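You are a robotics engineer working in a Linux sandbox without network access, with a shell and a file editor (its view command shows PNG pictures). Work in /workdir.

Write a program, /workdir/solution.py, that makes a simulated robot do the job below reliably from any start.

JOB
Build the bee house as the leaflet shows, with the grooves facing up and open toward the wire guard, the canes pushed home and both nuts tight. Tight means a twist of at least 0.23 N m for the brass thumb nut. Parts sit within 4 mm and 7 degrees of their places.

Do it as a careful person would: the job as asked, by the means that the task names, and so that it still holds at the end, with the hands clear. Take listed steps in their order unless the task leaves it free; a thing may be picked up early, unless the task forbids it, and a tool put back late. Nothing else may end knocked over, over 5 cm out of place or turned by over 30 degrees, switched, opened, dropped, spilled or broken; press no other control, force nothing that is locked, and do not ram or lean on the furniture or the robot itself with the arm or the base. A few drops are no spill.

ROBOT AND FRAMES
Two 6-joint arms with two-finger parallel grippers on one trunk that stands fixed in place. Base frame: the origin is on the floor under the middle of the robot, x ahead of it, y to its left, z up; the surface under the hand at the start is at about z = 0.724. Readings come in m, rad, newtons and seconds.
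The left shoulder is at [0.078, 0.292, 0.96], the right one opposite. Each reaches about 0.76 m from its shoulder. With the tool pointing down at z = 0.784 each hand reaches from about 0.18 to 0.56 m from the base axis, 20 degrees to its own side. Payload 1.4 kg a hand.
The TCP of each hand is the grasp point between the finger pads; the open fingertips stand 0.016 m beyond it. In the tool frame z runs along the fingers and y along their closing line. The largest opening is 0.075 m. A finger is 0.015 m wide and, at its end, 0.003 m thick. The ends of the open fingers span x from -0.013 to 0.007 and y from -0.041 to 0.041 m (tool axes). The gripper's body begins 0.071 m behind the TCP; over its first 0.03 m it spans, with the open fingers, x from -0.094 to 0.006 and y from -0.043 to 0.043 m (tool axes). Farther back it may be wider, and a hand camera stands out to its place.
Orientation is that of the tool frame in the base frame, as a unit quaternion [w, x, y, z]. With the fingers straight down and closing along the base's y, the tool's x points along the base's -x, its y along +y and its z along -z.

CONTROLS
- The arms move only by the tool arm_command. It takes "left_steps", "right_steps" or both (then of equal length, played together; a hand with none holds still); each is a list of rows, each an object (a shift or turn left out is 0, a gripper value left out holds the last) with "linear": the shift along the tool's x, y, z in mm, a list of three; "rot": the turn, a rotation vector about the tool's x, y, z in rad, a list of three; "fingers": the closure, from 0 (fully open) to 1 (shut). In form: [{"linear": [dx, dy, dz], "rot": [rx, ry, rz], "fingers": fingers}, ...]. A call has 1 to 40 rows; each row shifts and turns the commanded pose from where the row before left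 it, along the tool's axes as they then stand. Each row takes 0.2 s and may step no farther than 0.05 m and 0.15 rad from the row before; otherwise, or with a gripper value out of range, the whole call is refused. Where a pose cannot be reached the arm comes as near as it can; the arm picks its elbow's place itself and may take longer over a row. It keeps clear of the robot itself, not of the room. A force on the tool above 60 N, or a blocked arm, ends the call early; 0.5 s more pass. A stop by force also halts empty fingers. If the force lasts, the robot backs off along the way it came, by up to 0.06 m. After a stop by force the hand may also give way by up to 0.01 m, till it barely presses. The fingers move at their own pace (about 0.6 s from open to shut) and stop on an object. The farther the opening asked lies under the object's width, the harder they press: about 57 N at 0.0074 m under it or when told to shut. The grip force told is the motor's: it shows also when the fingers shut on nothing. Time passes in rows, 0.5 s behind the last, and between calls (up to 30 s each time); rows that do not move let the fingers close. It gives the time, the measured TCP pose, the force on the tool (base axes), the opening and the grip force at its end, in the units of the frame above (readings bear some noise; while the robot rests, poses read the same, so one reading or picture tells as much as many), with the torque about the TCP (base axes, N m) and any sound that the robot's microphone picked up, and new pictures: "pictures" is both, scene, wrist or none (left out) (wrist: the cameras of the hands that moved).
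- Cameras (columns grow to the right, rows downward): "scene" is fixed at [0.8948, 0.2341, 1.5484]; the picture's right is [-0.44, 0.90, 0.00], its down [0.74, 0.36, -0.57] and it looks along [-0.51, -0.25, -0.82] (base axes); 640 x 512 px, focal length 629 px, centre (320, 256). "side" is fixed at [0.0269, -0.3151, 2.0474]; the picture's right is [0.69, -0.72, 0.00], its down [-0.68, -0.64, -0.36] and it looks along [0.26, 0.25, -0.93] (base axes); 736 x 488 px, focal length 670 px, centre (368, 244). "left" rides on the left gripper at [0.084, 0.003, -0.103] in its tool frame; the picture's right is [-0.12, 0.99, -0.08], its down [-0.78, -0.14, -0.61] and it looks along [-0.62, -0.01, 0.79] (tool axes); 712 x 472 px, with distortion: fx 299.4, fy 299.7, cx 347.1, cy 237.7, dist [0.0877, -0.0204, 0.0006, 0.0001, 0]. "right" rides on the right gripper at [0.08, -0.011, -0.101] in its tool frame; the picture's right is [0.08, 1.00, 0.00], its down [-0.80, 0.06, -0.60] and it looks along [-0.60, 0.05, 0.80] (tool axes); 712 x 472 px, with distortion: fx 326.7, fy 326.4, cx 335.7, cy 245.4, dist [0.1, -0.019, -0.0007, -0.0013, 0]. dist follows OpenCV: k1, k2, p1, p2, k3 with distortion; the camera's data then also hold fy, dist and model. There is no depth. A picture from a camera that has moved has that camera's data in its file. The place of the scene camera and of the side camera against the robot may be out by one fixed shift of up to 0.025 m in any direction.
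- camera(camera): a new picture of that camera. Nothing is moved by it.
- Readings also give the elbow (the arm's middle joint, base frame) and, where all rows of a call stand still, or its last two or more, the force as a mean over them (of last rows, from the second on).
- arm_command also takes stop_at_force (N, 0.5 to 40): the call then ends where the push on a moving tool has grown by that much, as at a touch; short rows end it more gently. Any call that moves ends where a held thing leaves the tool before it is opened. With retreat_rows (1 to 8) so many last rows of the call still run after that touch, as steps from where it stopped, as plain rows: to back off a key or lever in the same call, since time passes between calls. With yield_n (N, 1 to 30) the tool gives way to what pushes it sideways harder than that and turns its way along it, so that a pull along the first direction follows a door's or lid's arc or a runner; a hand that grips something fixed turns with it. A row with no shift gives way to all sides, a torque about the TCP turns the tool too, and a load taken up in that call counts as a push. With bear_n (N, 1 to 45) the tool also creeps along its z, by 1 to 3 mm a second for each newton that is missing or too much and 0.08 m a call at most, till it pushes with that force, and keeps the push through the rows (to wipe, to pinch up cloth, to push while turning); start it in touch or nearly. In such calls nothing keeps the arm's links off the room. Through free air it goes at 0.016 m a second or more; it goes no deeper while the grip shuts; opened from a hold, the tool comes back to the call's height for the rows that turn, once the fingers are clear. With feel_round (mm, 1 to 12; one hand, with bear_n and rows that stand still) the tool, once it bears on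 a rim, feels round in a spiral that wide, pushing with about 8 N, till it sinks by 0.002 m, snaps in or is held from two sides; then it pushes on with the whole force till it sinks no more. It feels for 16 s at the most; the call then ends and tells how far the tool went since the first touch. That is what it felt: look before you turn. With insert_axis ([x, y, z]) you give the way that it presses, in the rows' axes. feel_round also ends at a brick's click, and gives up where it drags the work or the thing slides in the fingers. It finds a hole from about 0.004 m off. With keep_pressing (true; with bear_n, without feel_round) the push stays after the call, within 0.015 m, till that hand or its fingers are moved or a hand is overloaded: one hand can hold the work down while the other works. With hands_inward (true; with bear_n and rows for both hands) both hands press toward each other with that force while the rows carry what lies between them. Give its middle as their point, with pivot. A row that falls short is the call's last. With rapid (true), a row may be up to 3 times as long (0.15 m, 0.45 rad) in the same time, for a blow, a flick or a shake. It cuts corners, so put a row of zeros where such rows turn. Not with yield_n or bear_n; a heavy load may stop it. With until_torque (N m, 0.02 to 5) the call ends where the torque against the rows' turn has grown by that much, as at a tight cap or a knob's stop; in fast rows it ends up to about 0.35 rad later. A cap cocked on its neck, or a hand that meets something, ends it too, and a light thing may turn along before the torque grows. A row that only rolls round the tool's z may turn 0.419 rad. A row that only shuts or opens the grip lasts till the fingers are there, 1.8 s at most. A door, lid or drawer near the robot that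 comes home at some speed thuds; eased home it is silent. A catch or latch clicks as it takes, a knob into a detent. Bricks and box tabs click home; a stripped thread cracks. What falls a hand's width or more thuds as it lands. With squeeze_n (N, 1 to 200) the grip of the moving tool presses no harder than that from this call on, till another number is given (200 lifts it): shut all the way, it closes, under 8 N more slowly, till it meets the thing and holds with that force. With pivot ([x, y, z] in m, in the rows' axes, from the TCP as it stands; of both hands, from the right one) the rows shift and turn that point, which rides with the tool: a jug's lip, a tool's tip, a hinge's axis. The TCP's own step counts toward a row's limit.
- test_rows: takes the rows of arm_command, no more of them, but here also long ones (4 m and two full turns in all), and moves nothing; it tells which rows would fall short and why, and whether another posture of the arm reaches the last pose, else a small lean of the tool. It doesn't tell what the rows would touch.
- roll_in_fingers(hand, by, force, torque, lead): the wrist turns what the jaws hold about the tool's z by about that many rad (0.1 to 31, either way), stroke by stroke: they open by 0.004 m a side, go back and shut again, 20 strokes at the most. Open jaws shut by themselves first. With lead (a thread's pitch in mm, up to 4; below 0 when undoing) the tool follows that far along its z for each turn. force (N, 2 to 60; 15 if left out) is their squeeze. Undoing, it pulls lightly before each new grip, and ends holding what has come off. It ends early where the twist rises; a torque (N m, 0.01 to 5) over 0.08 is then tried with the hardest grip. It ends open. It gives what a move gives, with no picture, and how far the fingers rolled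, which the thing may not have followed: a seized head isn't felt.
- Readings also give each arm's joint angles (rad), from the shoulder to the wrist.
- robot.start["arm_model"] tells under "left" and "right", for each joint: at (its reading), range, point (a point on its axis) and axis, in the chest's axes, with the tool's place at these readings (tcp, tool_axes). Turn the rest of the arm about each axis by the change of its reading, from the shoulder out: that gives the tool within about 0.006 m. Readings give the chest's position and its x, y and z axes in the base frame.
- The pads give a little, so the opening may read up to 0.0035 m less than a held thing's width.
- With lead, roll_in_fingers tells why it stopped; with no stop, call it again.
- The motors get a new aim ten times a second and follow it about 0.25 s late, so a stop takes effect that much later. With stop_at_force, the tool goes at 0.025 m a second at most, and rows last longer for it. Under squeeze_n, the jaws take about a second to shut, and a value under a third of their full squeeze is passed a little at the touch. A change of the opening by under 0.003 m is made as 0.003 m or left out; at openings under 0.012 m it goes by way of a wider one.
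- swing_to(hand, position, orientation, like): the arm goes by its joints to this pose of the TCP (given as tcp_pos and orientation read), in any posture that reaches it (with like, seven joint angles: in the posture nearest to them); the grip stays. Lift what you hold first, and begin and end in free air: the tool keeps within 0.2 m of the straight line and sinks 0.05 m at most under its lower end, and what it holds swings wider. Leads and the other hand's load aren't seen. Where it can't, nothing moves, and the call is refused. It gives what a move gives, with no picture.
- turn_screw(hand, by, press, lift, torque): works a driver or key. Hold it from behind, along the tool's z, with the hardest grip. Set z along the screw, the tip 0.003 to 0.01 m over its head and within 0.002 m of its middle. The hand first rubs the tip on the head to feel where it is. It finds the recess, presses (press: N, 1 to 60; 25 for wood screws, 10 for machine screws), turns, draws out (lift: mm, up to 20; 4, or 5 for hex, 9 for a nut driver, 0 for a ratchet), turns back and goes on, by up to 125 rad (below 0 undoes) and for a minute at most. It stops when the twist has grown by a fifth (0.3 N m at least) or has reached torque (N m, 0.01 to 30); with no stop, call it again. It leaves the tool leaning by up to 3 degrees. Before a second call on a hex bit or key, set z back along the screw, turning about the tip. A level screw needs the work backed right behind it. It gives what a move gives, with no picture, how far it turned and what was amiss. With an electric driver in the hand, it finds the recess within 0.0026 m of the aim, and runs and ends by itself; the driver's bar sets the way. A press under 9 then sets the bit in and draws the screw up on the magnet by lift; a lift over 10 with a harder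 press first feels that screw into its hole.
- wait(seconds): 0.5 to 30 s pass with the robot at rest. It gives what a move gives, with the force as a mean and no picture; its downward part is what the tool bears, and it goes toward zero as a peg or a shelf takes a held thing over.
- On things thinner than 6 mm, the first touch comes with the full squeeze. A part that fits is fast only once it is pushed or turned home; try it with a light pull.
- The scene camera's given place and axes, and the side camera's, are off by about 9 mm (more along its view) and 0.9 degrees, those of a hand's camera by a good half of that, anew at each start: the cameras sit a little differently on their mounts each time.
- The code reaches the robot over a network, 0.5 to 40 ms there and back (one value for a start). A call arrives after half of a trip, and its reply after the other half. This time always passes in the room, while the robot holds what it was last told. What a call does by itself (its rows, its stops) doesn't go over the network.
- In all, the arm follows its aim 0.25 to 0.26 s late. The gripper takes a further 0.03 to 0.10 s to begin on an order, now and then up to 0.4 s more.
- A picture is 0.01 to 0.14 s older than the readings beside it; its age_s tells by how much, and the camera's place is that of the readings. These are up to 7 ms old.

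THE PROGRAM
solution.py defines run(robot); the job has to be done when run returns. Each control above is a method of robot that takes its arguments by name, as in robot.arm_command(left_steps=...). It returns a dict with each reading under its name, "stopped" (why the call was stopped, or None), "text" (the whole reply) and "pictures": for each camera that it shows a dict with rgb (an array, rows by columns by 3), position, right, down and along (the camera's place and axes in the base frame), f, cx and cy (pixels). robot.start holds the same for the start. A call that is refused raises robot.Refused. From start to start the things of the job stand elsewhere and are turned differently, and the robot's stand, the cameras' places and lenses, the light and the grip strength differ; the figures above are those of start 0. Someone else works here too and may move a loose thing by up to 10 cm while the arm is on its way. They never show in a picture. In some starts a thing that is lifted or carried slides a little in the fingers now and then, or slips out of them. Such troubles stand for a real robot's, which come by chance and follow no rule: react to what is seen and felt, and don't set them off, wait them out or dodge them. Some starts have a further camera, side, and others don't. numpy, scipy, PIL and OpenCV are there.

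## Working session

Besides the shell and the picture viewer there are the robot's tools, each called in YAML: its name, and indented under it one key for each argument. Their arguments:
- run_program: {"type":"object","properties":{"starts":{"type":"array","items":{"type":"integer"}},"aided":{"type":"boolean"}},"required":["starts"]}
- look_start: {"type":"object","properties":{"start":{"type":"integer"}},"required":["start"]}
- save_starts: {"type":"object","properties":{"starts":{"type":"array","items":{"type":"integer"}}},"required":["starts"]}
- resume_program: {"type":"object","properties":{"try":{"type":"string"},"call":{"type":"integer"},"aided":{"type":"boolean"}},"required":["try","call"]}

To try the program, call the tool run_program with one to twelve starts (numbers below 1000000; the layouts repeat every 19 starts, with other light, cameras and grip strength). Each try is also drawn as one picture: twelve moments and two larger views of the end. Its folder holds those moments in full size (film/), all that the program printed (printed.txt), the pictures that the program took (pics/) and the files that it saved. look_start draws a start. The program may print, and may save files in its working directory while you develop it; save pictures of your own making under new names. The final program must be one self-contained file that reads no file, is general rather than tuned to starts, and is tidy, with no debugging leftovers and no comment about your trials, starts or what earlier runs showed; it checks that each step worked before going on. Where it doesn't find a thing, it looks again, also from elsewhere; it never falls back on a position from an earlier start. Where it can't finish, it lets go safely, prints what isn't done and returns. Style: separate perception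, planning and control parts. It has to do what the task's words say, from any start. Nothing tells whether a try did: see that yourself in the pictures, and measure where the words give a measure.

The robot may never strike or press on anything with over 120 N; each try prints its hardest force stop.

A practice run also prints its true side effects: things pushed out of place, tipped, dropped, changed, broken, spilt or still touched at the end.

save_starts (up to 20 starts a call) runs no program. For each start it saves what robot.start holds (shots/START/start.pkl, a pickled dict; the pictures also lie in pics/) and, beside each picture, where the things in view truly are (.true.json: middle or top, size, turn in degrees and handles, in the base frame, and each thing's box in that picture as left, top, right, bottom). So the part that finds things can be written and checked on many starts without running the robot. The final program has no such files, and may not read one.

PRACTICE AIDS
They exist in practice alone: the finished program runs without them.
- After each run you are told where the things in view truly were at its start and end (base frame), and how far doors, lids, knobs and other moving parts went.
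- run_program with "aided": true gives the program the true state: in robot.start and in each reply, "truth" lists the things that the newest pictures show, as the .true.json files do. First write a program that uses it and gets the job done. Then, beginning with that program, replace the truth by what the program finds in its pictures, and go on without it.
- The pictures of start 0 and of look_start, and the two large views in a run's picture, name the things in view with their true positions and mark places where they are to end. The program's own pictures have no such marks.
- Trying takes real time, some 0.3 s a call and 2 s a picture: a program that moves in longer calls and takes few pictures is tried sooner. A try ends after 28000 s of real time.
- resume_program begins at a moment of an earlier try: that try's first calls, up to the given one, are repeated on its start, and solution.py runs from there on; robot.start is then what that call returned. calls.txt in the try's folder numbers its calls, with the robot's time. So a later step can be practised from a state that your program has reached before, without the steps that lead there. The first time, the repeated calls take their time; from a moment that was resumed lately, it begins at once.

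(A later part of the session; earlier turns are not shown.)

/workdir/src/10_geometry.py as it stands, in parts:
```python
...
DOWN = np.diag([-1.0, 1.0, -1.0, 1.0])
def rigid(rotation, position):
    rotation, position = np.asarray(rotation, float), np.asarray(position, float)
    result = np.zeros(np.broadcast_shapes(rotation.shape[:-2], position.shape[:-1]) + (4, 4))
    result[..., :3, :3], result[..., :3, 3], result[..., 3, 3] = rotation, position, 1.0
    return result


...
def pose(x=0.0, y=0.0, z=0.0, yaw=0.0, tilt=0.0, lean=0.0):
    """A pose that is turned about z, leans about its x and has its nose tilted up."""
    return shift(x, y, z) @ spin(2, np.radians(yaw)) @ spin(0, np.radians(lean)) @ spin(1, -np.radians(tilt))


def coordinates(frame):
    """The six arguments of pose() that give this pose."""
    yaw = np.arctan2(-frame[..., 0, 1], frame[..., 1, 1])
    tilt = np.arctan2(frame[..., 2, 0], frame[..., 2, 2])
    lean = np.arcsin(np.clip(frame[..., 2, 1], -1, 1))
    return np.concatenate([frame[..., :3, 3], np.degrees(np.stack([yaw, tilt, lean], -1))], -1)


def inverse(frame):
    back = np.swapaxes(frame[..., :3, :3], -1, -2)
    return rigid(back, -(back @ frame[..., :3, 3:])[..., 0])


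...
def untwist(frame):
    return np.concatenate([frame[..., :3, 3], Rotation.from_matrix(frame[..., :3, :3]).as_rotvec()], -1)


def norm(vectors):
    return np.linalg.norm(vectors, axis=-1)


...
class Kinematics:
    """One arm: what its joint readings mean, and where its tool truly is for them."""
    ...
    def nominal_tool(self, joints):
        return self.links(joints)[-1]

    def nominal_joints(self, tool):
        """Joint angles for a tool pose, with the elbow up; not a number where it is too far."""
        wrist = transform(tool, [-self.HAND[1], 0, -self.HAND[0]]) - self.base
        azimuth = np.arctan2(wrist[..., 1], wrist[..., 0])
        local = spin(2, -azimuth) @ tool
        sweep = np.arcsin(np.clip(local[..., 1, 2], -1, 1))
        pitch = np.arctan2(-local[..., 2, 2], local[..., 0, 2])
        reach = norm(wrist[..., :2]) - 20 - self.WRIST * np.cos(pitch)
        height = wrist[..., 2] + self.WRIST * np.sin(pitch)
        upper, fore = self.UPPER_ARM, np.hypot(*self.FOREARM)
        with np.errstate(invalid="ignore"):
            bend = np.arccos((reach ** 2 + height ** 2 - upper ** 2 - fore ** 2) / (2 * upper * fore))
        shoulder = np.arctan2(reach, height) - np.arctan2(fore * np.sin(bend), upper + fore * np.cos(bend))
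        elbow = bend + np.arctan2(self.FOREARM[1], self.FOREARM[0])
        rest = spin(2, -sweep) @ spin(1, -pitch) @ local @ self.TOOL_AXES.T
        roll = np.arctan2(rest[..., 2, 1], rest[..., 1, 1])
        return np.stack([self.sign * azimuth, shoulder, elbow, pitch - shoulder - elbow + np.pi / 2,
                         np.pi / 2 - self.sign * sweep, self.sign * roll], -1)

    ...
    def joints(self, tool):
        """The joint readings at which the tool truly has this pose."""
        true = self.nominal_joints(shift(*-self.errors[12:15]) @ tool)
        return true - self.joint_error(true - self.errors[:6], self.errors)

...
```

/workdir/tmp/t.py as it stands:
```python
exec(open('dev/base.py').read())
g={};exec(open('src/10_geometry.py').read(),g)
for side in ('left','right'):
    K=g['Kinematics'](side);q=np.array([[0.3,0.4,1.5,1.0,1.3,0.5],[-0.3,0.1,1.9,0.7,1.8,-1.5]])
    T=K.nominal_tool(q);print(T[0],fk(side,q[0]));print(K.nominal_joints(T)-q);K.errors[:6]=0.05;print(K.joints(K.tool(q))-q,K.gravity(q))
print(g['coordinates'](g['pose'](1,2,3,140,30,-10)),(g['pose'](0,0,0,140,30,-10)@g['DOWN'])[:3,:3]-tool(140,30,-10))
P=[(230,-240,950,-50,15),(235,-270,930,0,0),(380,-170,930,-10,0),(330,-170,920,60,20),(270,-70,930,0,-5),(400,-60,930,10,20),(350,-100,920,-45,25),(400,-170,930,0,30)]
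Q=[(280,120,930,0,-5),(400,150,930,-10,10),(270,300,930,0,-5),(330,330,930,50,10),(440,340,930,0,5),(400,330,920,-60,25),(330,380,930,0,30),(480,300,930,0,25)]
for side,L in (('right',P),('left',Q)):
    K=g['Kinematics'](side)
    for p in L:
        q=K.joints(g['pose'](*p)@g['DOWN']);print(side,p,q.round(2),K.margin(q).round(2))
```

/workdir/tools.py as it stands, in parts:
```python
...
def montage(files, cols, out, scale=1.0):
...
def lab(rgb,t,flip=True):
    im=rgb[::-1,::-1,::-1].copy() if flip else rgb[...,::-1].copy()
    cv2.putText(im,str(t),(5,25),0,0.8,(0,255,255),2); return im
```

```bash
cd /workdir; sed -i 's/\[-self.HAND\[1\], 0, -self.HAND\[0\]\]/[self.HAND[1], 0, -self.HAND[0]]/' src/10_geometry.py; ./py tmp/t.py | tail -30 | cut -c1-150; sed -n 2,76p runs/006_start0/printed.txt | sed 's/cmd.*err mm//; s/F .*//; s/right//' | tr -s ' '
```

```text
[[  -0.9799    0.1412    0.1412  414.6193]
 [   0.1804    0.9288    0.3237 -122.4623]
 [  -0.0854    0.3426   -0.9356  949.5358]
 [   0.        0.        0.        1.    ]] (array([ 0.4146, -0.1225,  0.9495]), array([[-0.9799,  0.1412,  0.1412],
       [ 0.1804,  0.9288,  0.3237],
       [-0.0854,  0.3426, -0.9356]]))
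[[-0.  0. -0.  0.  0. -0.]
 [-0.  0.  0. -0. -0. -0.]]
[[ 0.     -0.      0.      0.0003  0.      0.    ]
 [-0.      0.      0.0001  0.0003  0.      0.    ]] [[ 0.      8.34    5.1278  0.3016  0.1406 -0.0101]
 [ 0.      6.1653  5.3418  0.5826 -0.1266  0.013 ]]
[  1.   2.   3. 140.  30. -10.] [[0. 0. 0.]
 [0. 0. 0.]
 [0. 0. 0.]]
right (230, -240, 950, -50, 15) [ 0.34 -0.39  2.22  1.2   1.82  1.2 ] 0.34
right (235, -270, 930, 0, 0) [ 0.14 -0.18  2.18  1.13  1.57  0.14] 0.4
right (380, -170, 930, -10, 0) [0.32 0.44 1.48 1.22 1.57 0.5 ] 0.32
right (330, -170, 920, 60, 20) [ 0.42  0.    2.04  0.79  1.37 -0.6 ] 0.74
right (270, -70, 930, 0, -5) [0.71 0.34 1.63 1.23 1.51 0.71] 0.31
right (400, -60, 930, 10, 20) [0.63 0.42 1.49 0.89 1.72 0.43] 0.52
right (350, -100, 920, -45, 25) [0.69 0.29 1.7  1.09 2.01 1.47] 0.45
right (400, -170, 930, 0, 30) [0.42 0.08 1.96 0.59 1.78 0.36] 0.76
left (280, 120, 930, 0, -5) [0.57 0.26 1.73 1.21 1.52 0.57] 0.33
left (400, 150, 930, -10, 10) [0.41 0.39 1.52 1.04 1.61 0.23] 0.49
left (270, 300, 930, 0, -5) [-0.    0.03  2.    1.19  1.57 -0.  ] 0.35
left (330, 330, 930, 50, 10) [-0.15  0.02  1.98  1.    1.69  0.72] 0.53
left (440, 340, 930, 0, 5) [-0.1   0.52  1.33  1.18  1.56 -0.1 ] 0.35
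left (400, 330, 920, -60, 25) [-0.17  0.19  1.83  0.94  1.16 -1.19] 0.59
left (330, 380, 930, 0, 30) [-0.34 -0.24  2.26  0.6   1.4  -0.3 ] 0.79
left (480, 300, 930, 0, 25) [-0.    0.34  1.62  0.72  1.57 -0.  ] 0.59
 [0.3 1.1 1.8] dq mrad [-1.2 -2.3 -4. 2.6 -8. -2.1] 
 0 0.5 [-0.4 1.4 1.2] dq mrad [ 1.2 -2.2 -1.8 1.8 -5.4 -0. ] 
 0 0.5 [-0.9 1.3 1.3] dq mrad [ 1.7 -4. 0.4 1.5 -5.3 0.4] 
 0 0.5 [-0.8 0.9 0.2] dq mrad [ 0.1 -1.5 0.9 0.3 -7. -0.6] 
 0 0.5 [-0.9 0.6 0.4] dq mrad [-0.4 -2.6 1.7 0.5 -7.2 -1.1] 
 0 0.5 [-1.2 0.5 0.2] dq mrad [ 1. -4.2 5.2 -2.3 -3.8 -0.4] 
 0 0.5 [0. 1.5 1.3] dq mrad [ 0.9 -0.9 -4. 2.7 -5.5 -0.3] 
 0 0.5 [-0.5 1.5 1.4] dq mrad [ 1.6 -2.5 -2.1 2.5 -5.3 0.3] 
 0 0.5 [-1. 1.5 1.4] dq mrad [ 2.2 -4. 0. 2. -5. 0.9] 
 0 -0.5 [-0.5 1.5 1.4] dq mrad [ 1.6 -2.5 -2.1 2.5 -5.3 0.3] 
 0 -0.5 [0. 1.5 1.4] dq mrad [ 0.9 -1. -4.3 3. -5.5 -0.3] 
 0 -0.5 [0.4 1.6 1.5] dq mrad [ 0.6 0.3 -6.5 3.9 -5.7 -0.6] 
 0 -0.5 [0.9 1.6 1.5] dq mrad [-0.1 1.8 -8.6 4.4 -5.9 -1.3] 
 0 -0.5 [0.2 0.8 0.4] dq mrad [-1.5 1.1 -3.5 1.9 -7.6 -2.1] 
 0 -0.5 [-0.2 1.1 -0.2] dq mrad [ 0.1 3.4 -4.9 4. -6.2 -0.5] 
 0 -0.5 [ 0.3 1.1 -0.2] dq mrad [-0.6 4.9 -7. 4.4 -6.5 -1.1] 
 0 -0.5 [-0.1 0.9 -1.5] dq mrad [-0.2 7.1 -5.3 3.1 -5.9 -2.6] 
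 0 -0.5 [-0.6 0.6 -1. ] dq mrad [-0.9 3.5 -2.1 2.4 -7.9 -3.1] 
 0 -0.5 [ 0. 0.4 -1.1] dq mrad [-2.2 5. -3.8 2.3 -8.4 -4.3] 
 0 -0.5 [-0.1 0.1 -1.6] dq mrad [-2.4 7. -5. 4.2 -7.7 -4.3] 
 0 -0.5 [ 0.4 0.1 -1.7] dq mrad [-3.1 8.6 -6.9 4.3 -7.9 -5. ] 
 0 0.5 [-0.1 0.1 -1.7] dq mrad [-2.4 7.1 -4.8 3.8 -7.7 -4.3] 
 0 0.5 [-0.7 0.1 -1.8] dq mrad [-1.6 5.4 -2. 2.9 -7.4 -3.5] 
 0 0.5 [-1.2 0.1 -1.6] dq mrad [-0.9 3.7 -0.4 3.2 -7.1 -2.9] 
 0 0.5 [-0.5 0.2 -0.9] dq mrad [-2. 2.9 -1.7 2.5 -7.9 -2.1] 
 1 0.5 [-0.9 0.5 -1. ] dq mrad [-0.3 1.1 1.7 -0.7 -6.7 -2.8] 
 1 0.5 [-0.8 0.2 -0.8] dq mrad [-1.9 -0.3 3. -1.7 -8.7 -2.1] 
 1 0.5 [-0.8 -0.4 -0.8] dq mrad [-3.2 -1.4 4.7 -2.5 -9.1 -3.4] 
 1 0.5 [-0.8 -0.9 -0.8] dq mrad [-4.3 -2.4 6.1 -3.2 -9.6 -4.5] 
 1 0.5 [-0.9 -0.9 -0.7] dq mrad [-4.2 -2.9 6.3 -2.9 -9.5 -4.3] 
 1 0.5 [-0.9 -1.4 -0.6] dq mrad [-5.3 -4. 7.5 -3.2 -9.9 -5.4] 
 1 0.5 [ 0.1 -0.8 1.1] dq mrad [ -5.6 -4.2 1.3 0.2 -11.2 -7.8] 
 1 0.5 [0. 0.3 0.9] dq mrad [ -3. -2.1 -1. 0.9 -10.2 -5.4] 
 1 -0.5 [0.5 0.4 0.9] dq mrad [-2.7 0.5 -4.8 3.4 -8. -3.3] 
 1 -0.5 [0.5 0.9 0.9] dq mrad [-1.6 1.5 -6.3 4.1 -7.6 -2.3] 
 1 -0.5 [ 0.8 -0.1 0.8] dq mrad [-4.3 0.6 -4.5 2.9 -8.2 -2.8] 
 1 -0.5 [0.6 0.7 0.6] dq mrad [-2.2 1.8 -5.4 2.8 -7.8 -2.8] 
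 1 -0.5 [0.6 1.2 0.6] dq mrad [-1.1 2.8 -6.8 3.5 -7.4 -1.8] 
 1 -0.5 [0.7 1.4 0.7] dq mrad [-0.8 3.3 -8.1 4.2 -7.3 -1.5] 
 1 -0.5 [0.7 1.9 0.7] dq mrad [ 0.3 4.3 -9.5 4.9 -6.9 -0.4] 
 1 -0.5 [-0.7 0.9 -1.6] dq mrad [-0.2 4.6 -1.2 0.7 -7.2 -0.3] 
 1 -0.5 [-0.7 1.5 -1.6] dq mrad [ 1.2 5.8 -2.8 1.5 -6.7 0.9] 
 1 -0.5 [ 0. 0.9 -1.5] dq mrad [-0.3 7.4 -5.7 3.4 -5.6 -0.7] 
 1 -0.5 [ 0. 1.4 -1.6] dq mrad [ 0.8 8.5 -6.9 3.7 -5.2 0.3] 
 1 -0.5 [-0.8 1.2 -1.4] dq mrad [ 1.4 5.5 -3.4 3.4 -4.9 0.9] 
 1 0.5 [-0.8 0.8 -1.4] dq mrad [ 0.5 4.7 -2.3 2.8 -5.3 0.1] 
 1 0.5 [-0.7 0.2 -1.3] dq mrad [-0.9 3.7 -1.3 2.5 -5.8 -1.3] 
 1 0.5 [-0.8 0.1 -1.4] dq mrad [-1. 3.3 -0.3 1.9 -5.8 -1.4] 
 1 0.5 [-1.4 0.8 -1.4] dq mrad [ 1.4 2.9 0.3 2. -5.3 -1.1] 
 2 0.5 [-1.2 -0.1 -1.5] dq mrad [-0.9 1.9 2.2 0.9 -5.8 -1.3] 
 2 0.5 [-1.2 0.1 -1.7] dq mrad [-0.5 2.5 2.2 0.2 -6. -2.8] 
 2 0.5 [-1.2 0. -2.2] dq mrad [-0.7 3. 3.6 -1.8 -6.1 -3.1] 
 2 0.5 [-0.8 0.3 -2.3] dq mrad [-0.6 4.8 1.3 -1.4 -6.1 -2.9] 
 2 0.5 [-0.8 0.3 -2.8] dq mrad [-0.6 5.5 2.5 -3.2 -6.1 -2.9] 
 2 0.5 [-1. 0.4 -2.5] dq mrad [-0.5 6. 0.1 0.5 -7. -2.5] 
 2 0.5 [-1. 0.3 -2.7] dq mrad [-0.7 6. 0.9 -0.4 -7.1 -2.7] 
 2 0.5 [-1.2 0.2 -3.1] dq mrad [ 0.1 6.6 1.7 -0.6 -5. -2.2] 
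 2 -0.5 [-1.2 0.2 -2.7] dq mrad [ 0.1 6.1 0.7 0.9 -5. -2.2] 
 2 -0.5 [-1.2 0.2 -2.2] dq mrad [ 0.1 5.5 -0.5 2.7 -5. -2.2] 
 2 -0.5 [-1.1 0.3 -1.7] dq mrad [ 0.2 5.3 -2.4 4.8 -5. -2.1] 
 2 -0.5 [-1.1 0.3 -1.2] dq mrad [ 0.2 4.7 -3.7 6.6 -5. -2.1] 
 2 -0.5 [-0.8 0.5 -0.7] dq mrad [-0.1 3.2 -3. 4.7 -5.9 -2.5] 
 2 -0.5 [-0.8 0.5 -0.2] dq mrad [-0.1 2.6 -4.2 6.6 -5.9 -2.5] 
 2 -0.5 [-0.6 0. -0.4] dq mrad [-1.5 2.5 -3.2 5.6 -6. -1.9] 
 2 -0.5 [-0.4 0.2 0. ] dq mrad [-1.7 0.8 -2. 3.3 -6.9 -2.2] 
 2 -0.5 [-0.4 0.2 0.6] dq mrad [-1.7 -0. -3.4 5.5 -6.9 -2.2] 
 2 -0.5 [-0.2 0.5 0.6] dq mrad [-0.8 -0.1 -2.8 3.4 -5.6 -1.7] 
 2 -0.5 [-0.1 0.7 1. ] dq mrad [-1.3 -0.8 -3.4 3.6 -7.5 -1.9] 
 2 -0.5 [-0.1 0.7 1.6] dq mrad [-1.3 -1.6 -4.8 5.8 -7.5 -1.9] 
 2 0.5 [-0.1 0.7 1.1] dq mrad [-1.3 -0.9 -3.6 4. -7.5 -1.9] 
 2 0.5 [-0.2 0.7 0.6] dq mrad [-0.4 0.3 -3.4 3.7 -5.4 -1.3] 
 2 0.5 [-0.2 0.7 0.1] dq mrad [-0.4 0.9 -2.2 1.9 -5.4 -1.3] 
 2 0.5 [-0.6 0.6 -0.3] dq mrad [-0.5 1.3 -1.5 2.5 -6.4 -1.1] 
wait [-0.6 0.5 -0.4] [-0.1, -0.2, -0.2]
wait [-0.6 0.5 -0.4] [0.2, 0.3, -0.1]
```

```bash
cd /workdir; cat > src/60_hand.py <<'E'


# =============================================================================
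# Control: the hands
# =============================================================================

OPEN = 75.0


class Hand:
    """One arm with its gripper: turns paths of the true tool pose into rows, and keeps the readings."""

    def __init__(self, robot, side):
        self.robot, self.side = robot, side
        self.arm = Kinematics(side)
        self.held = None
        self.read(robot.start)
        self.aim = self.reading
        self.arm.bracket = inverse(self.reading) @ camera_pose(robot.start["pictures"][side])

    def read(self, reply):
        side = self.side
        turn = Rotation.from_quat(reply[side + "_orientation"], scalar_first=True)
        self.reading = rigid(turn.as_matrix(), 1000 * np.array(reply[side + "_tcp_pos"]))
        self.joints = self.arm.nominal_joints(self.reading)
        self.width = 1000 * reply[side + "_width"]
        self.force = np.array(reply[side + "_force"])
        self.reply = reply

    @property
    def tool(self):
        return self.arm.tool(self.joints)

    def rows(self, path):
        rows = []
        for target in self.arm.nominal_tool(self.arm.joints(np.array(path))):
            step = untwist(inverse(self.aim) @ target)
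            rows.append({"linear": step[:3].tolist(), "rot": step[3:].tolist()})
            self.aim = target
        return rows
E
cat > src/30_perception.py <<'E'


def camera_pose(picture):
    axes = np.column_stack([picture["right"], picture["down"], picture["along"]])
    return rigid(Rotation.from_matrix(axes).as_matrix(), 1000 * np.asarray(picture["position"]))
E
cat > dev/rec.py <<'E'

import pickle as _pk, time as _tm
np.set_printoptions(precision=2,suppress=True,linewidth=200)
class Rec:
    def __init__(s,robot):
        s._r=robot;s.start=robot.start;s.Refused=robot.Refused;s.log=[('start',{},s.strip(robot.start))]
    def strip(s,r):
        if not isinstance(r,dict): return r
        r=dict(r)
        if r.get('pictures'): r['pictures']={k:{a:b for a,b in v.items() if a!='rgb'} for k,v in r['pictures'].items()}
        return r
    def __getattr__(s,name):
        f=getattr(s._r,name)
        def call(**kw):
            r=f(**kw);s.log.append((name,kw,s.strip(r)));return r
        return call
    def dump(s): _pk.dump(s.log,open('rec.pkl','wb'))
E
cat > dev/e3.py <<'E'
SURVEY={'right':[(230,-240,950,-50,15),(235,-270,930,0,0),(380,-170,930,-10,0),(330,-170,920,60,20),(270,-70,930,0,-5),(400,-60,930,10,20),(350,-100,920,-45,25),(400,-170,930,0,30)],
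'left':[(280,120,930,0,-5),(400,150,930,-10,10),(270,300,930,0,-5),(330,330,930,50,10),(440,340,930,0,5),(400,330,920,-60,25),(330,380,930,0,30),(480,300,930,0,25)]}
def run(robot):
    robot=Rec(robot);t0=_tm.time()
    H={s:Hand(robot,s) for s in SURVEY}
    for k in range(8):
        a={s:coordinates(H[s].tool@DOWN) for s in H};b={s:np.r_[SURVEY[s][k],0] for s in H}
        n=int(max(max(norm((a[s]-b[s])[:3])/35,norm((a[s]-b[s])[3:])/6.5) for s in H))+1
        rows={s+'_steps':H[s].rows([pose(*(a[s]+(b[s]-a[s])*min(1,(i+1)/n)))@DOWN for i in range(n+1)]) for s in H}
        r=robot.arm_command(**rows,pictures='wrist')
        for s in H: H[s].read(r)
        if r['stopped']: print(k,r['stopped'])
    # far, low and stretched views for checking the calibration
    for s,P in (('right',[(470,-60,900,0,30),(530,-60,890,0,30)]),):
        for p in P:
            a=coordinates(H[s].tool@DOWN);b=np.r_[p,0];n=6
            r=robot.arm_command(right_steps=H[s].rows([pose(*(a+(b-a)*min(1,(i+1)/n)))@DOWN for i in range(n+1)]),pictures='wrist');H[s].read(r)
    print('real',round(_tm.time()-t0))
    robot.dump()
E
cat src/10_geometry.py src/30_perception.py src/60_hand.py dev/rec.py dev/e3.py > solution.py
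```

```text
(no output)
```

run_program:
  starts: [2,9,10]

```text
start 2: the program ran to its end; ended at 25 s after 10 calls; force stops 0; side effects: none; picture: runs/009_start2/film.png
truly, at the start (base frame, m): bee house floor middle [0.516, 0.009, 0.782], turned -80.0 degrees; pale nest tray middle [0.346, -0.227, 0.727], turned 95.0 degrees; pale nest tray middle [0.349, -0.127, 0.727], turned -167.0 degrees; pale nest tray middle [0.318, 0.066, 0.727], turned 104.0 degrees; dark nest tray middle [0.336, 0.239, 0.727], turned -116.0 degrees; dark nest tray middle [0.381, -0.301, 0.727], turned 96.0 degrees; dark nest tray middle [0.311, 0.346, 0.727], turned 106.0 degrees; cane block middle [0.37, 0.149, 0.731], turned -93.0 degrees; cane block middle [0.321, -0.027, 0.731], turned -101.0 degrees; bamboo cane middle [0.49, 0.431, 0.731], turned -85.0 degrees; bamboo cane middle [0.493, 0.401, 0.731], turned -85.0 degrees; bamboo cane middle [0.496, 0.367, 0.731], turned -85.0 degrees; bamboo cane middle [0.499, 0.335, 0.731], turned -85.0 degrees; short wall middle [0.537, -0.116, 0.77], turned 5.0 degrees; long wall middle [0.539, -0.144, 0.77], turned 5.0 degrees; short wall middle [0.542, -0.172, 0.77], turned 5.0 degrees
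truly, at the end (base frame, m): bee house floor middle [0.516, 0.009, 0.782], turned -80.0 degrees; pale nest tray middle [0.346, -0.227, 0.727], turned 95.0 degrees; pale nest tray middle [0.349, -0.127, 0.727], turned -167.0 degrees; pale nest tray middle [0.318, 0.066, 0.727], turned 104.0 degrees; dark nest tray middle [0.336, 0.239, 0.727], turned -116.0 degrees; dark nest tray middle [0.381, -0.301, 0.727], turned 96.0 degrees; dark nest tray middle [0.311, 0.346, 0.727], turned 106.0 degrees; cane block middle [0.37, 0.149, 0.731], turned -93.0 degrees; cane block middle [0.321, -0.027, 0.731], turned -101.0 degrees; bamboo cane middle [0.49, 0.431, 0.731], turned -85.0 degrees; bamboo cane middle [0.493, 0.401, 0.731], turned -85.0 degrees; bamboo cane middle [0.496, 0.367, 0.731], turned -85.0 degrees; bamboo cane middle [0.499, 0.335, 0.731], turned -85.0 degrees; short wall middle [0.537, -0.116, 0.77], turned 5.0 degrees; long wall middle [0.539, -0.144, 0.77], turned 5.0 degrees; short wall middle [0.542, -0.172, 0.77], turned 5.0 degrees
real 26

start 9: the program ran to its end; ended at 24 s after 10 calls; force stops 0; side effects: none; picture: runs/009_start9/film.png
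truly, at the start (base frame, m): bee house floor middle [0.424, -0.13, 0.78], turned -97.0 degrees; pale nest tray middle [0.259, -0.292, 0.725], turned -96.0 degrees; pale nest tray middle [0.265, 0.044, 0.725], turned -95.0 degrees; pale nest tray middle [0.247, -0.161, 0.725], turned 101.0 degrees; dark nest tray middle [0.256, 0.113, 0.725], turned -94.0 degrees; dark nest tray middle [0.232, -0.502, 0.725], turned 18.0 degrees; dark nest tray middle [0.249, -0.032, 0.725], turned 73.0 degrees; cane block middle [0.279, -0.387, 0.729], turned 160.0 degrees; cane block middle [0.242, 0.201, 0.729], turned -96.0 degrees; bamboo cane middle [0.471, 0.281, 0.729], turned -94.0 degrees; bamboo cane middle [0.468, 0.249, 0.729], turned -94.0 degrees; bamboo cane middle [0.466, 0.216, 0.729], turned -94.0 degrees; bamboo cane middle [0.464, 0.184, 0.729], turned -94.0 degrees; short wall middle [0.43, -0.268, 0.768], turned -4.0 degrees; long wall middle [0.428, -0.296, 0.768], turned -4.0 degrees; short wall middle [0.426, -0.324, 0.768], turned -4.0 degrees
truly, at the end (base frame, m): bee house floor middle [0.424, -0.13, 0.78], turned -97.0 degrees; pale nest tray middle [0.259, -0.292, 0.725], turned -96.0 degrees; pale nest tray middle [0.265, 0.044, 0.725], turned -95.0 degrees; pale nest tray middle [0.247, -0.161, 0.725], turned 101.0 degrees; dark nest tray middle [0.256, 0.113, 0.725], turned -94.0 degrees; dark nest tray middle [0.232, -0.502, 0.725], turned 18.0 degrees; dark nest tray middle [0.249, -0.032, 0.725], turned 73.0 degrees; cane block middle [0.279, -0.387, 0.729], turned 160.0 degrees; cane block middle [0.242, 0.201, 0.729], turned -96.0 degrees; bamboo cane middle [0.471, 0.281, 0.729], turned -94.0 degrees; bamboo cane middle [0.468,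 0.249, 0.729], turned -94.0 degrees; bamboo cane middle [0.466, 0.216, 0.729], turned -94.0 degrees; bamboo cane middle [0.464, 0.184, 0.729], turned -94.0 degrees; short wall middle [0.43, -0.268, 0.768], turned -4.0 degrees; long wall middle [0.428, -0.296, 0.768], turned -4.0 degrees; short wall middle [0.426, -0.324, 0.768], turned -4.0 degrees
real 25

start 10: the program ran to its end; ended at 24 s after 10 calls; force stops 0; side effects: none; picture: runs/009_start10/film.png
truly, at the start (base frame, m): bee house floor middle [0.406, -0.04, 0.781], turned -87.0 degrees; pale nest tray middle [0.319, -0.33, 0.726], turned -87.0 degrees; pale nest tray middle [0.262, -0.236, 0.726], turned -81.0 degrees; pale nest tray middle [0.206, 0.086, 0.726], turned -88.0 degrees; dark nest tray middle [0.26, 0.164, 0.726], turned -75.0 degrees; dark nest tray middle [0.278, -0.486, 0.726], turned -153.0 degrees; dark nest tray middle [0.259, 0.244, 0.726], turned -85.0 degrees; cane block middle [0.241, -0.018, 0.73], turned -57.0 degrees; cane block middle [0.265, -0.119, 0.73], turned -31.0 degrees; bamboo cane middle [0.393, 0.375, 0.73], turned -83.0 degrees; bamboo cane middle [0.396, 0.345, 0.73], turned -83.0 degrees; bamboo cane middle [0.4, 0.312, 0.73], turned -83.0 degrees; bamboo cane middle [0.411, 0.281, 0.73], turned -85.0 degrees; short wall middle [0.451, -0.171, 0.769], turned 7.0 degrees; long wall middle [0.454, -0.199, 0.769], turned 7.0 degrees; short wall middle [0.457, -0.226, 0.769], turned 7.0 degrees
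truly, at the end (base frame, m): bee house floor middle [0.406, -0.04, 0.781], turned -87.0 degrees; pale nest tray middle [0.319, -0.33, 0.726], turned -87.0 degrees; pale nest tray middle [0.262, -0.236, 0.726], turned -81.0 degrees; pale nest tray middle [0.206, 0.086, 0.726], turned -88.0 degrees; dark nest tray middle [0.26, 0.164, 0.726], turned -75.0 degrees; dark nest tray middle [0.278, -0.486, 0.726], turned -153.0 degrees; dark nest tray middle [0.259, 0.244, 0.726], turned -85.0 degrees; cane block middle [0.241, -0.018, 0.73], turned -57.0 degrees; cane block middle [0.265, -0.119, 0.73], turned -31.0 degrees; bamboo cane middle [0.393, 0.375, 0.73], turned -83.0 degrees; bamboo cane middle [0.396, 0.345, 0.73], turned -83.0 degrees; bamboo cane middle [0.4, 0.312, 0.73], turned -83.0 degrees; bamboo cane middle [0.411, 0.281, 0.73], turned -85.0 degrees; short wall middle [0.451, -0.171, 0.769], turned 7.0 degrees; long wall middle [0.454, -0.199, 0.769], turned 7.0 degrees; short wall middle [0.457, -0.226, 0.769], turned 7.0 degrees
real 25
```

```bash
cd /workdir; ls runs
```

```text
002_start1
003_start0
004_start0
005_start0
006_start0
008_start0
009_start10
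009_start2
009_start9
```

```bash
cd /workdir; cat >> tools.py <<'E'
def rec(run):
    """replies of a recorded run, with rgb filled in"""
    L=pickle.load(open(f'runs/{run}/rec.pkl','rb'));out=[]
    for i,(name,kw,r) in enumerate(L):
        if isinstance(r,dict):
            for k,p in (r.get('pictures') or {}).items():
                if k in ('left','right'):
                    im=cv2.imread(f'runs/{run}/pics/{i:03d}_{k}.png')
                    p['rgb']=None if im is None else im[...,::-1].copy()
        out.append((name,kw,r))
    return out
E
cat > tmp/m.py <<'E'
from tools import *
import sys
L=rec(sys.argv[1])
montage([lab(r['pictures'][s]['rgb'],f'{i}{s[0]}') for s in ('right','left') for i,(n,k,r) in enumerate(L) if s in r['pictures']],4,'tmp/a.png',0.66)
E
./py tmp/m.py 009_start9
```

```text
[ WARN:0@0.097] global loadsave.cpp:275 findDecoder imread_('runs/009_start9/pics/004_right.png'): can't open/read file: check file path/integrity
[ WARN:0@0.097] global loadsave.cpp:275 findDecoder imread_('runs/009_start9/pics/004_left.png'): can't open/read file: check file path/integrity
[ WARN:0@0.141] global loadsave.cpp:275 findDecoder imread_('runs/009_start9/pics/007_right.png'): can't open/read file: check file path/integrity
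[ WARN:0@0.142] global loadsave.cpp:275 findDecoder imread_('runs/009_start9/pics/007_left.png'): can't open/read file: check file path/integrity
[ WARN:0@0.174] global loadsave.cpp:275 findDecoder imread_('runs/009_start9/pics/010_right.png'): can't open/read file: check file path/integrity
Traceback (most recent call last):
  File "/workdir/tmp/m.py", line 4, in <module>
    montage([lab(r['pictures'][s]['rgb'],f'{i}{s[0]}') for s in ('right','left') for i,(n,k,r) in enumerate(L) if s in r['pictures']],4,'tmp/a.png',0.66)
             ~~~^^^^^^^^^^^^^^^^^^^^^^^^^^^^^^^^^^^^^^
  File "/workdir/tools.py", line 38, in lab
    im=rgb[::-1,::-1,::-1].copy() if flip else rgb[...,::-1].copy()
       ~~~^^^^^^^^^^^^^^^^
TypeError: 'NoneType' object is not subscriptable
```

View /workdir/tmp/a.png

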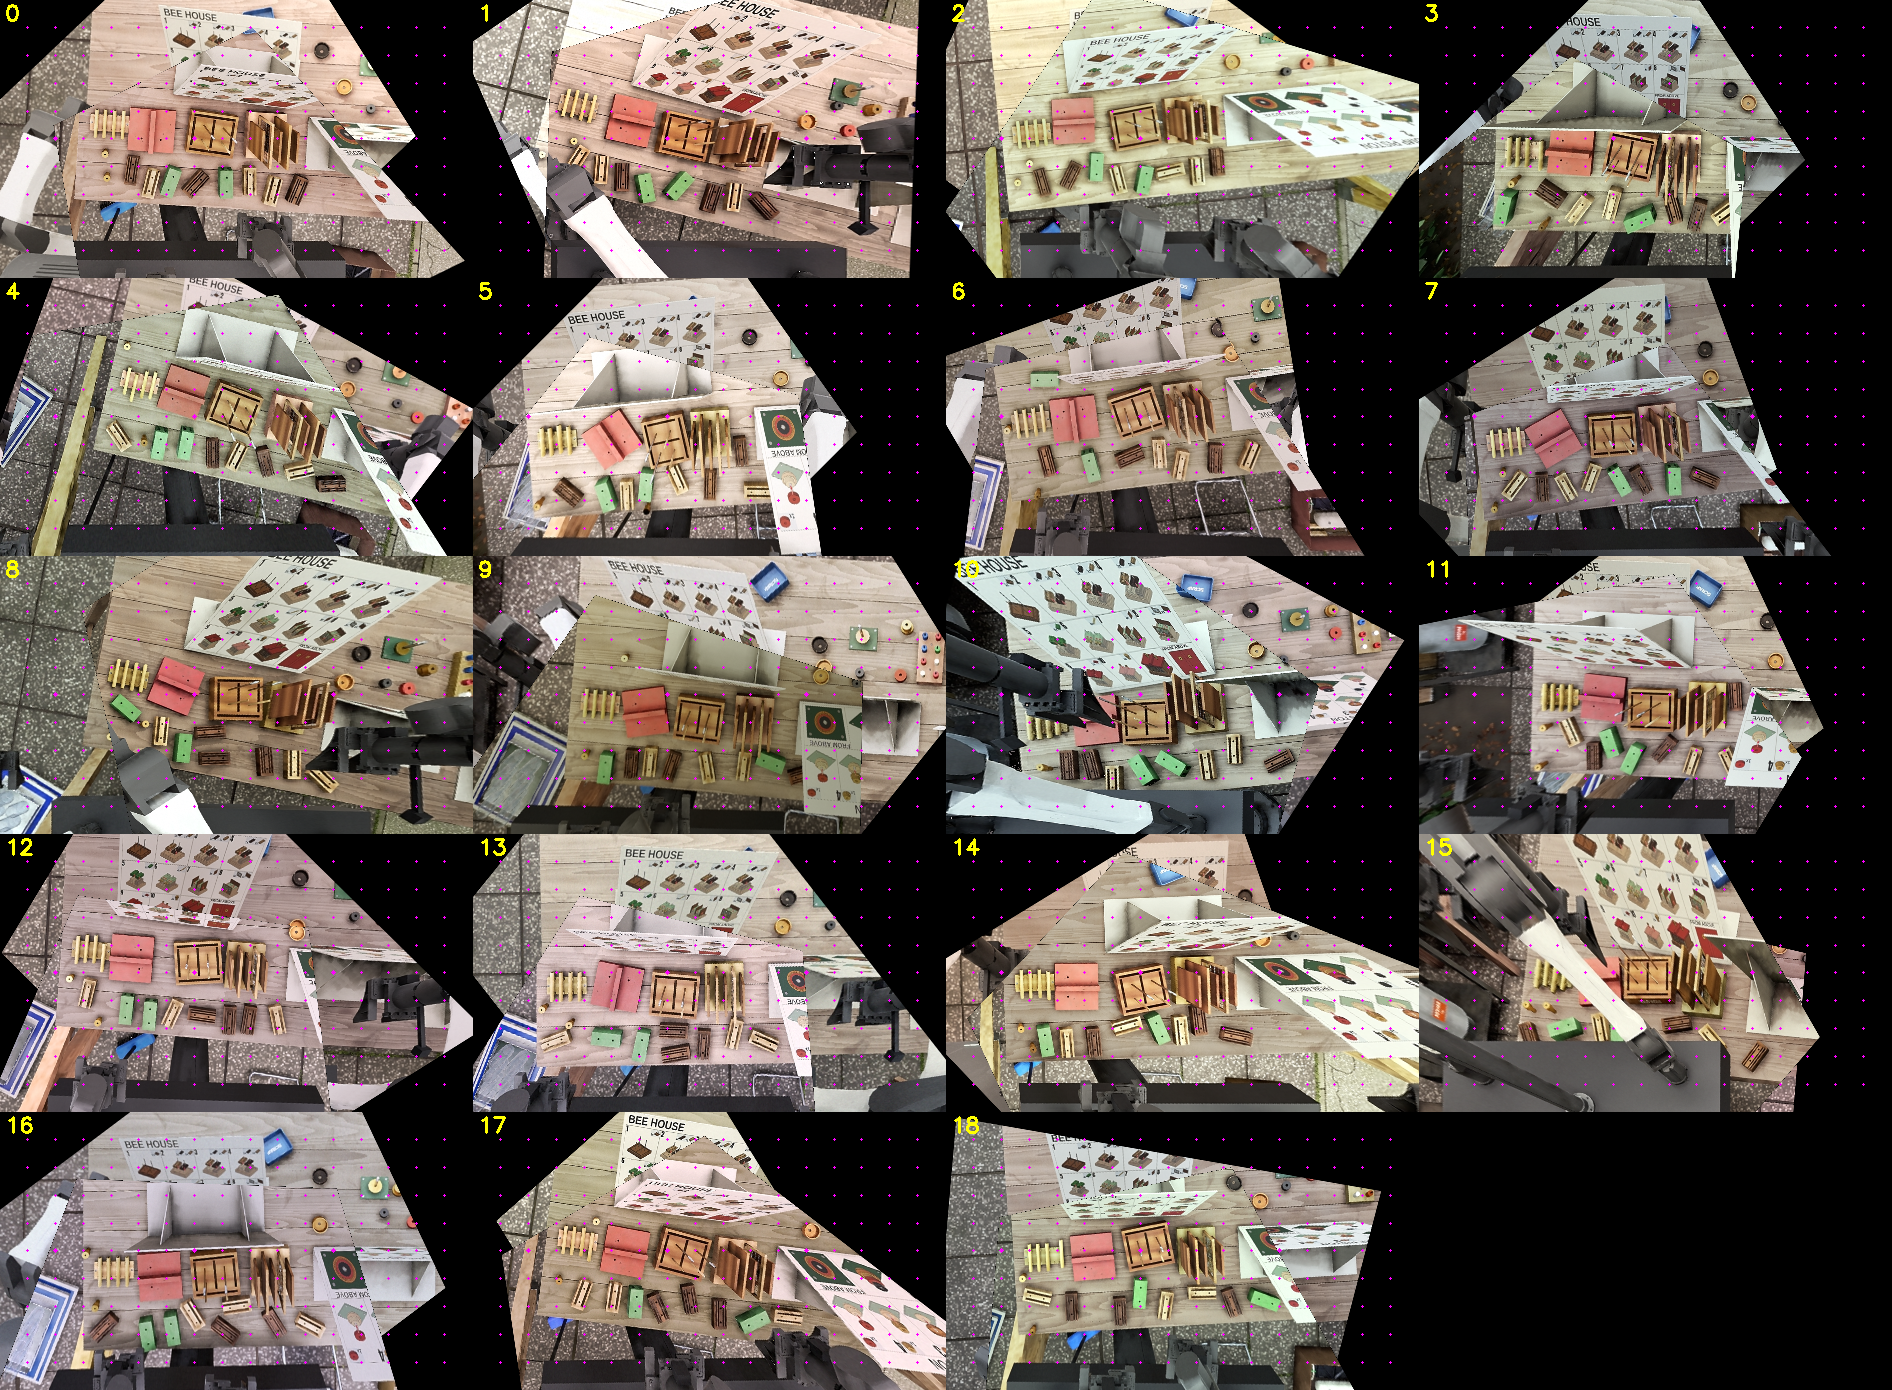

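```bash
cd /workdir; ls runs/009_start9/pics/*.png runs/009_start9/ | xargs -n1 basename | tr '\n' ' '; ls runs/005_start0/pics/*.png | xargs -n1 basename | tr '\n' ' '; cat runs/009_start9/calls.txt
```

```text
000_left.png 000_right.png 000_scene.png 000_side.png 001_left.png 001_right.png 002_left.png 002_right.png 003_left.png 003_right.png 005_left.png 005_right.png 006_left.png 006_right.png 008_left.png 008_right.png 009_left.png 009_right.png 011_left.png 011_right.png 012_right.png 013_right.png : calls.txt film film.png pics printed.txt rec.pkl solution.py 000_left.png 000_right.png 000_scene.png 000_side.png 002_right.png 003_right.png 004_right.png 006_right.png 007_right.png 008_right.png 009_right.png 011_right.png 012_right.png 013_right.png 014_right.png 016_right.png 017_right.png 018_right.png 020_right.png 021_right.png 022_right.png 023_right.png 025_right.png 026_right.png 027_right.png 029_right.png 030_right.png 031_right.png 032_right.png 033_right.png 035_right.png 036_right.png 037_right.png 038_right.png 039_right.png 041_right.png 042_right.png 043_right.png 044_right.png 046_right.png 047_right.png 048_right.png 050_right.png 051_right.png 052_right.png 054_right.png 055_right.png 056_right.png 058_right.png 059_right.png 060_left.png 062_left.png 063_left.png 064_left.png 065_left.png 066_left.png 068_left.png 069_left.png 070_left.png 072_left.png 073_left.png 074_left.png 075_left.png 076_left.png 078_left.png 079_left.png 081_left.png 082_left.png 083_left.png 084_left.png 086_left.png 087_left.png 088_left.png 089_left.png 091_left.png 092_left.png 093_left.png 094_left.png 096_left.png 097_left.png 098_left.png 099_left.png 100_left.png 1 2.6 s arm_command
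2 4.9 s arm_command
3 6.9 s arm_command
4 10.1 s arm_command
5 12.8 s arm_command
6 15.6 s arm_command
7 18.3 s arm_command
8 20.5 s arm_command
9 22.4 s arm_command
10 24.4 s arm_command
```

```bash
cd /workdir; python3 - <<'E'
s=open('tools.py').read()
s=s[:s.index('def rec(run)')]+'''def rec(run,load=True):
    """replies of a recorded run, with rgb filled in"""
    L=pickle.load(open(f'runs/{run}/rec.pkl','rb'))
    for k in ('left','right'):
        fs=sorted(glob.glob(f'runs/{run}/pics/*_{k}.png'),key=lambda f:int(f.split('/')[-1].split('_')[0]))
        ps=[r['pictures'][k] for n,kw,r in L if isinstance(r,dict) and k in (r.get('pictures') or {})]
        if len(fs)!=len(ps): print('picture count differs',k,len(fs),len(ps));fs=fs[-len(ps):]
        for f,p in zip(fs,ps):
            p['file']=f
            if load: p['rgb']=cv2.imread(f)[...,::-1].copy()
    return L
'''
open('tools.py','w').write(s)
E
rm tmp/a.png; ./py tmp/m.py 009_start9
```

```text
(no output)
```

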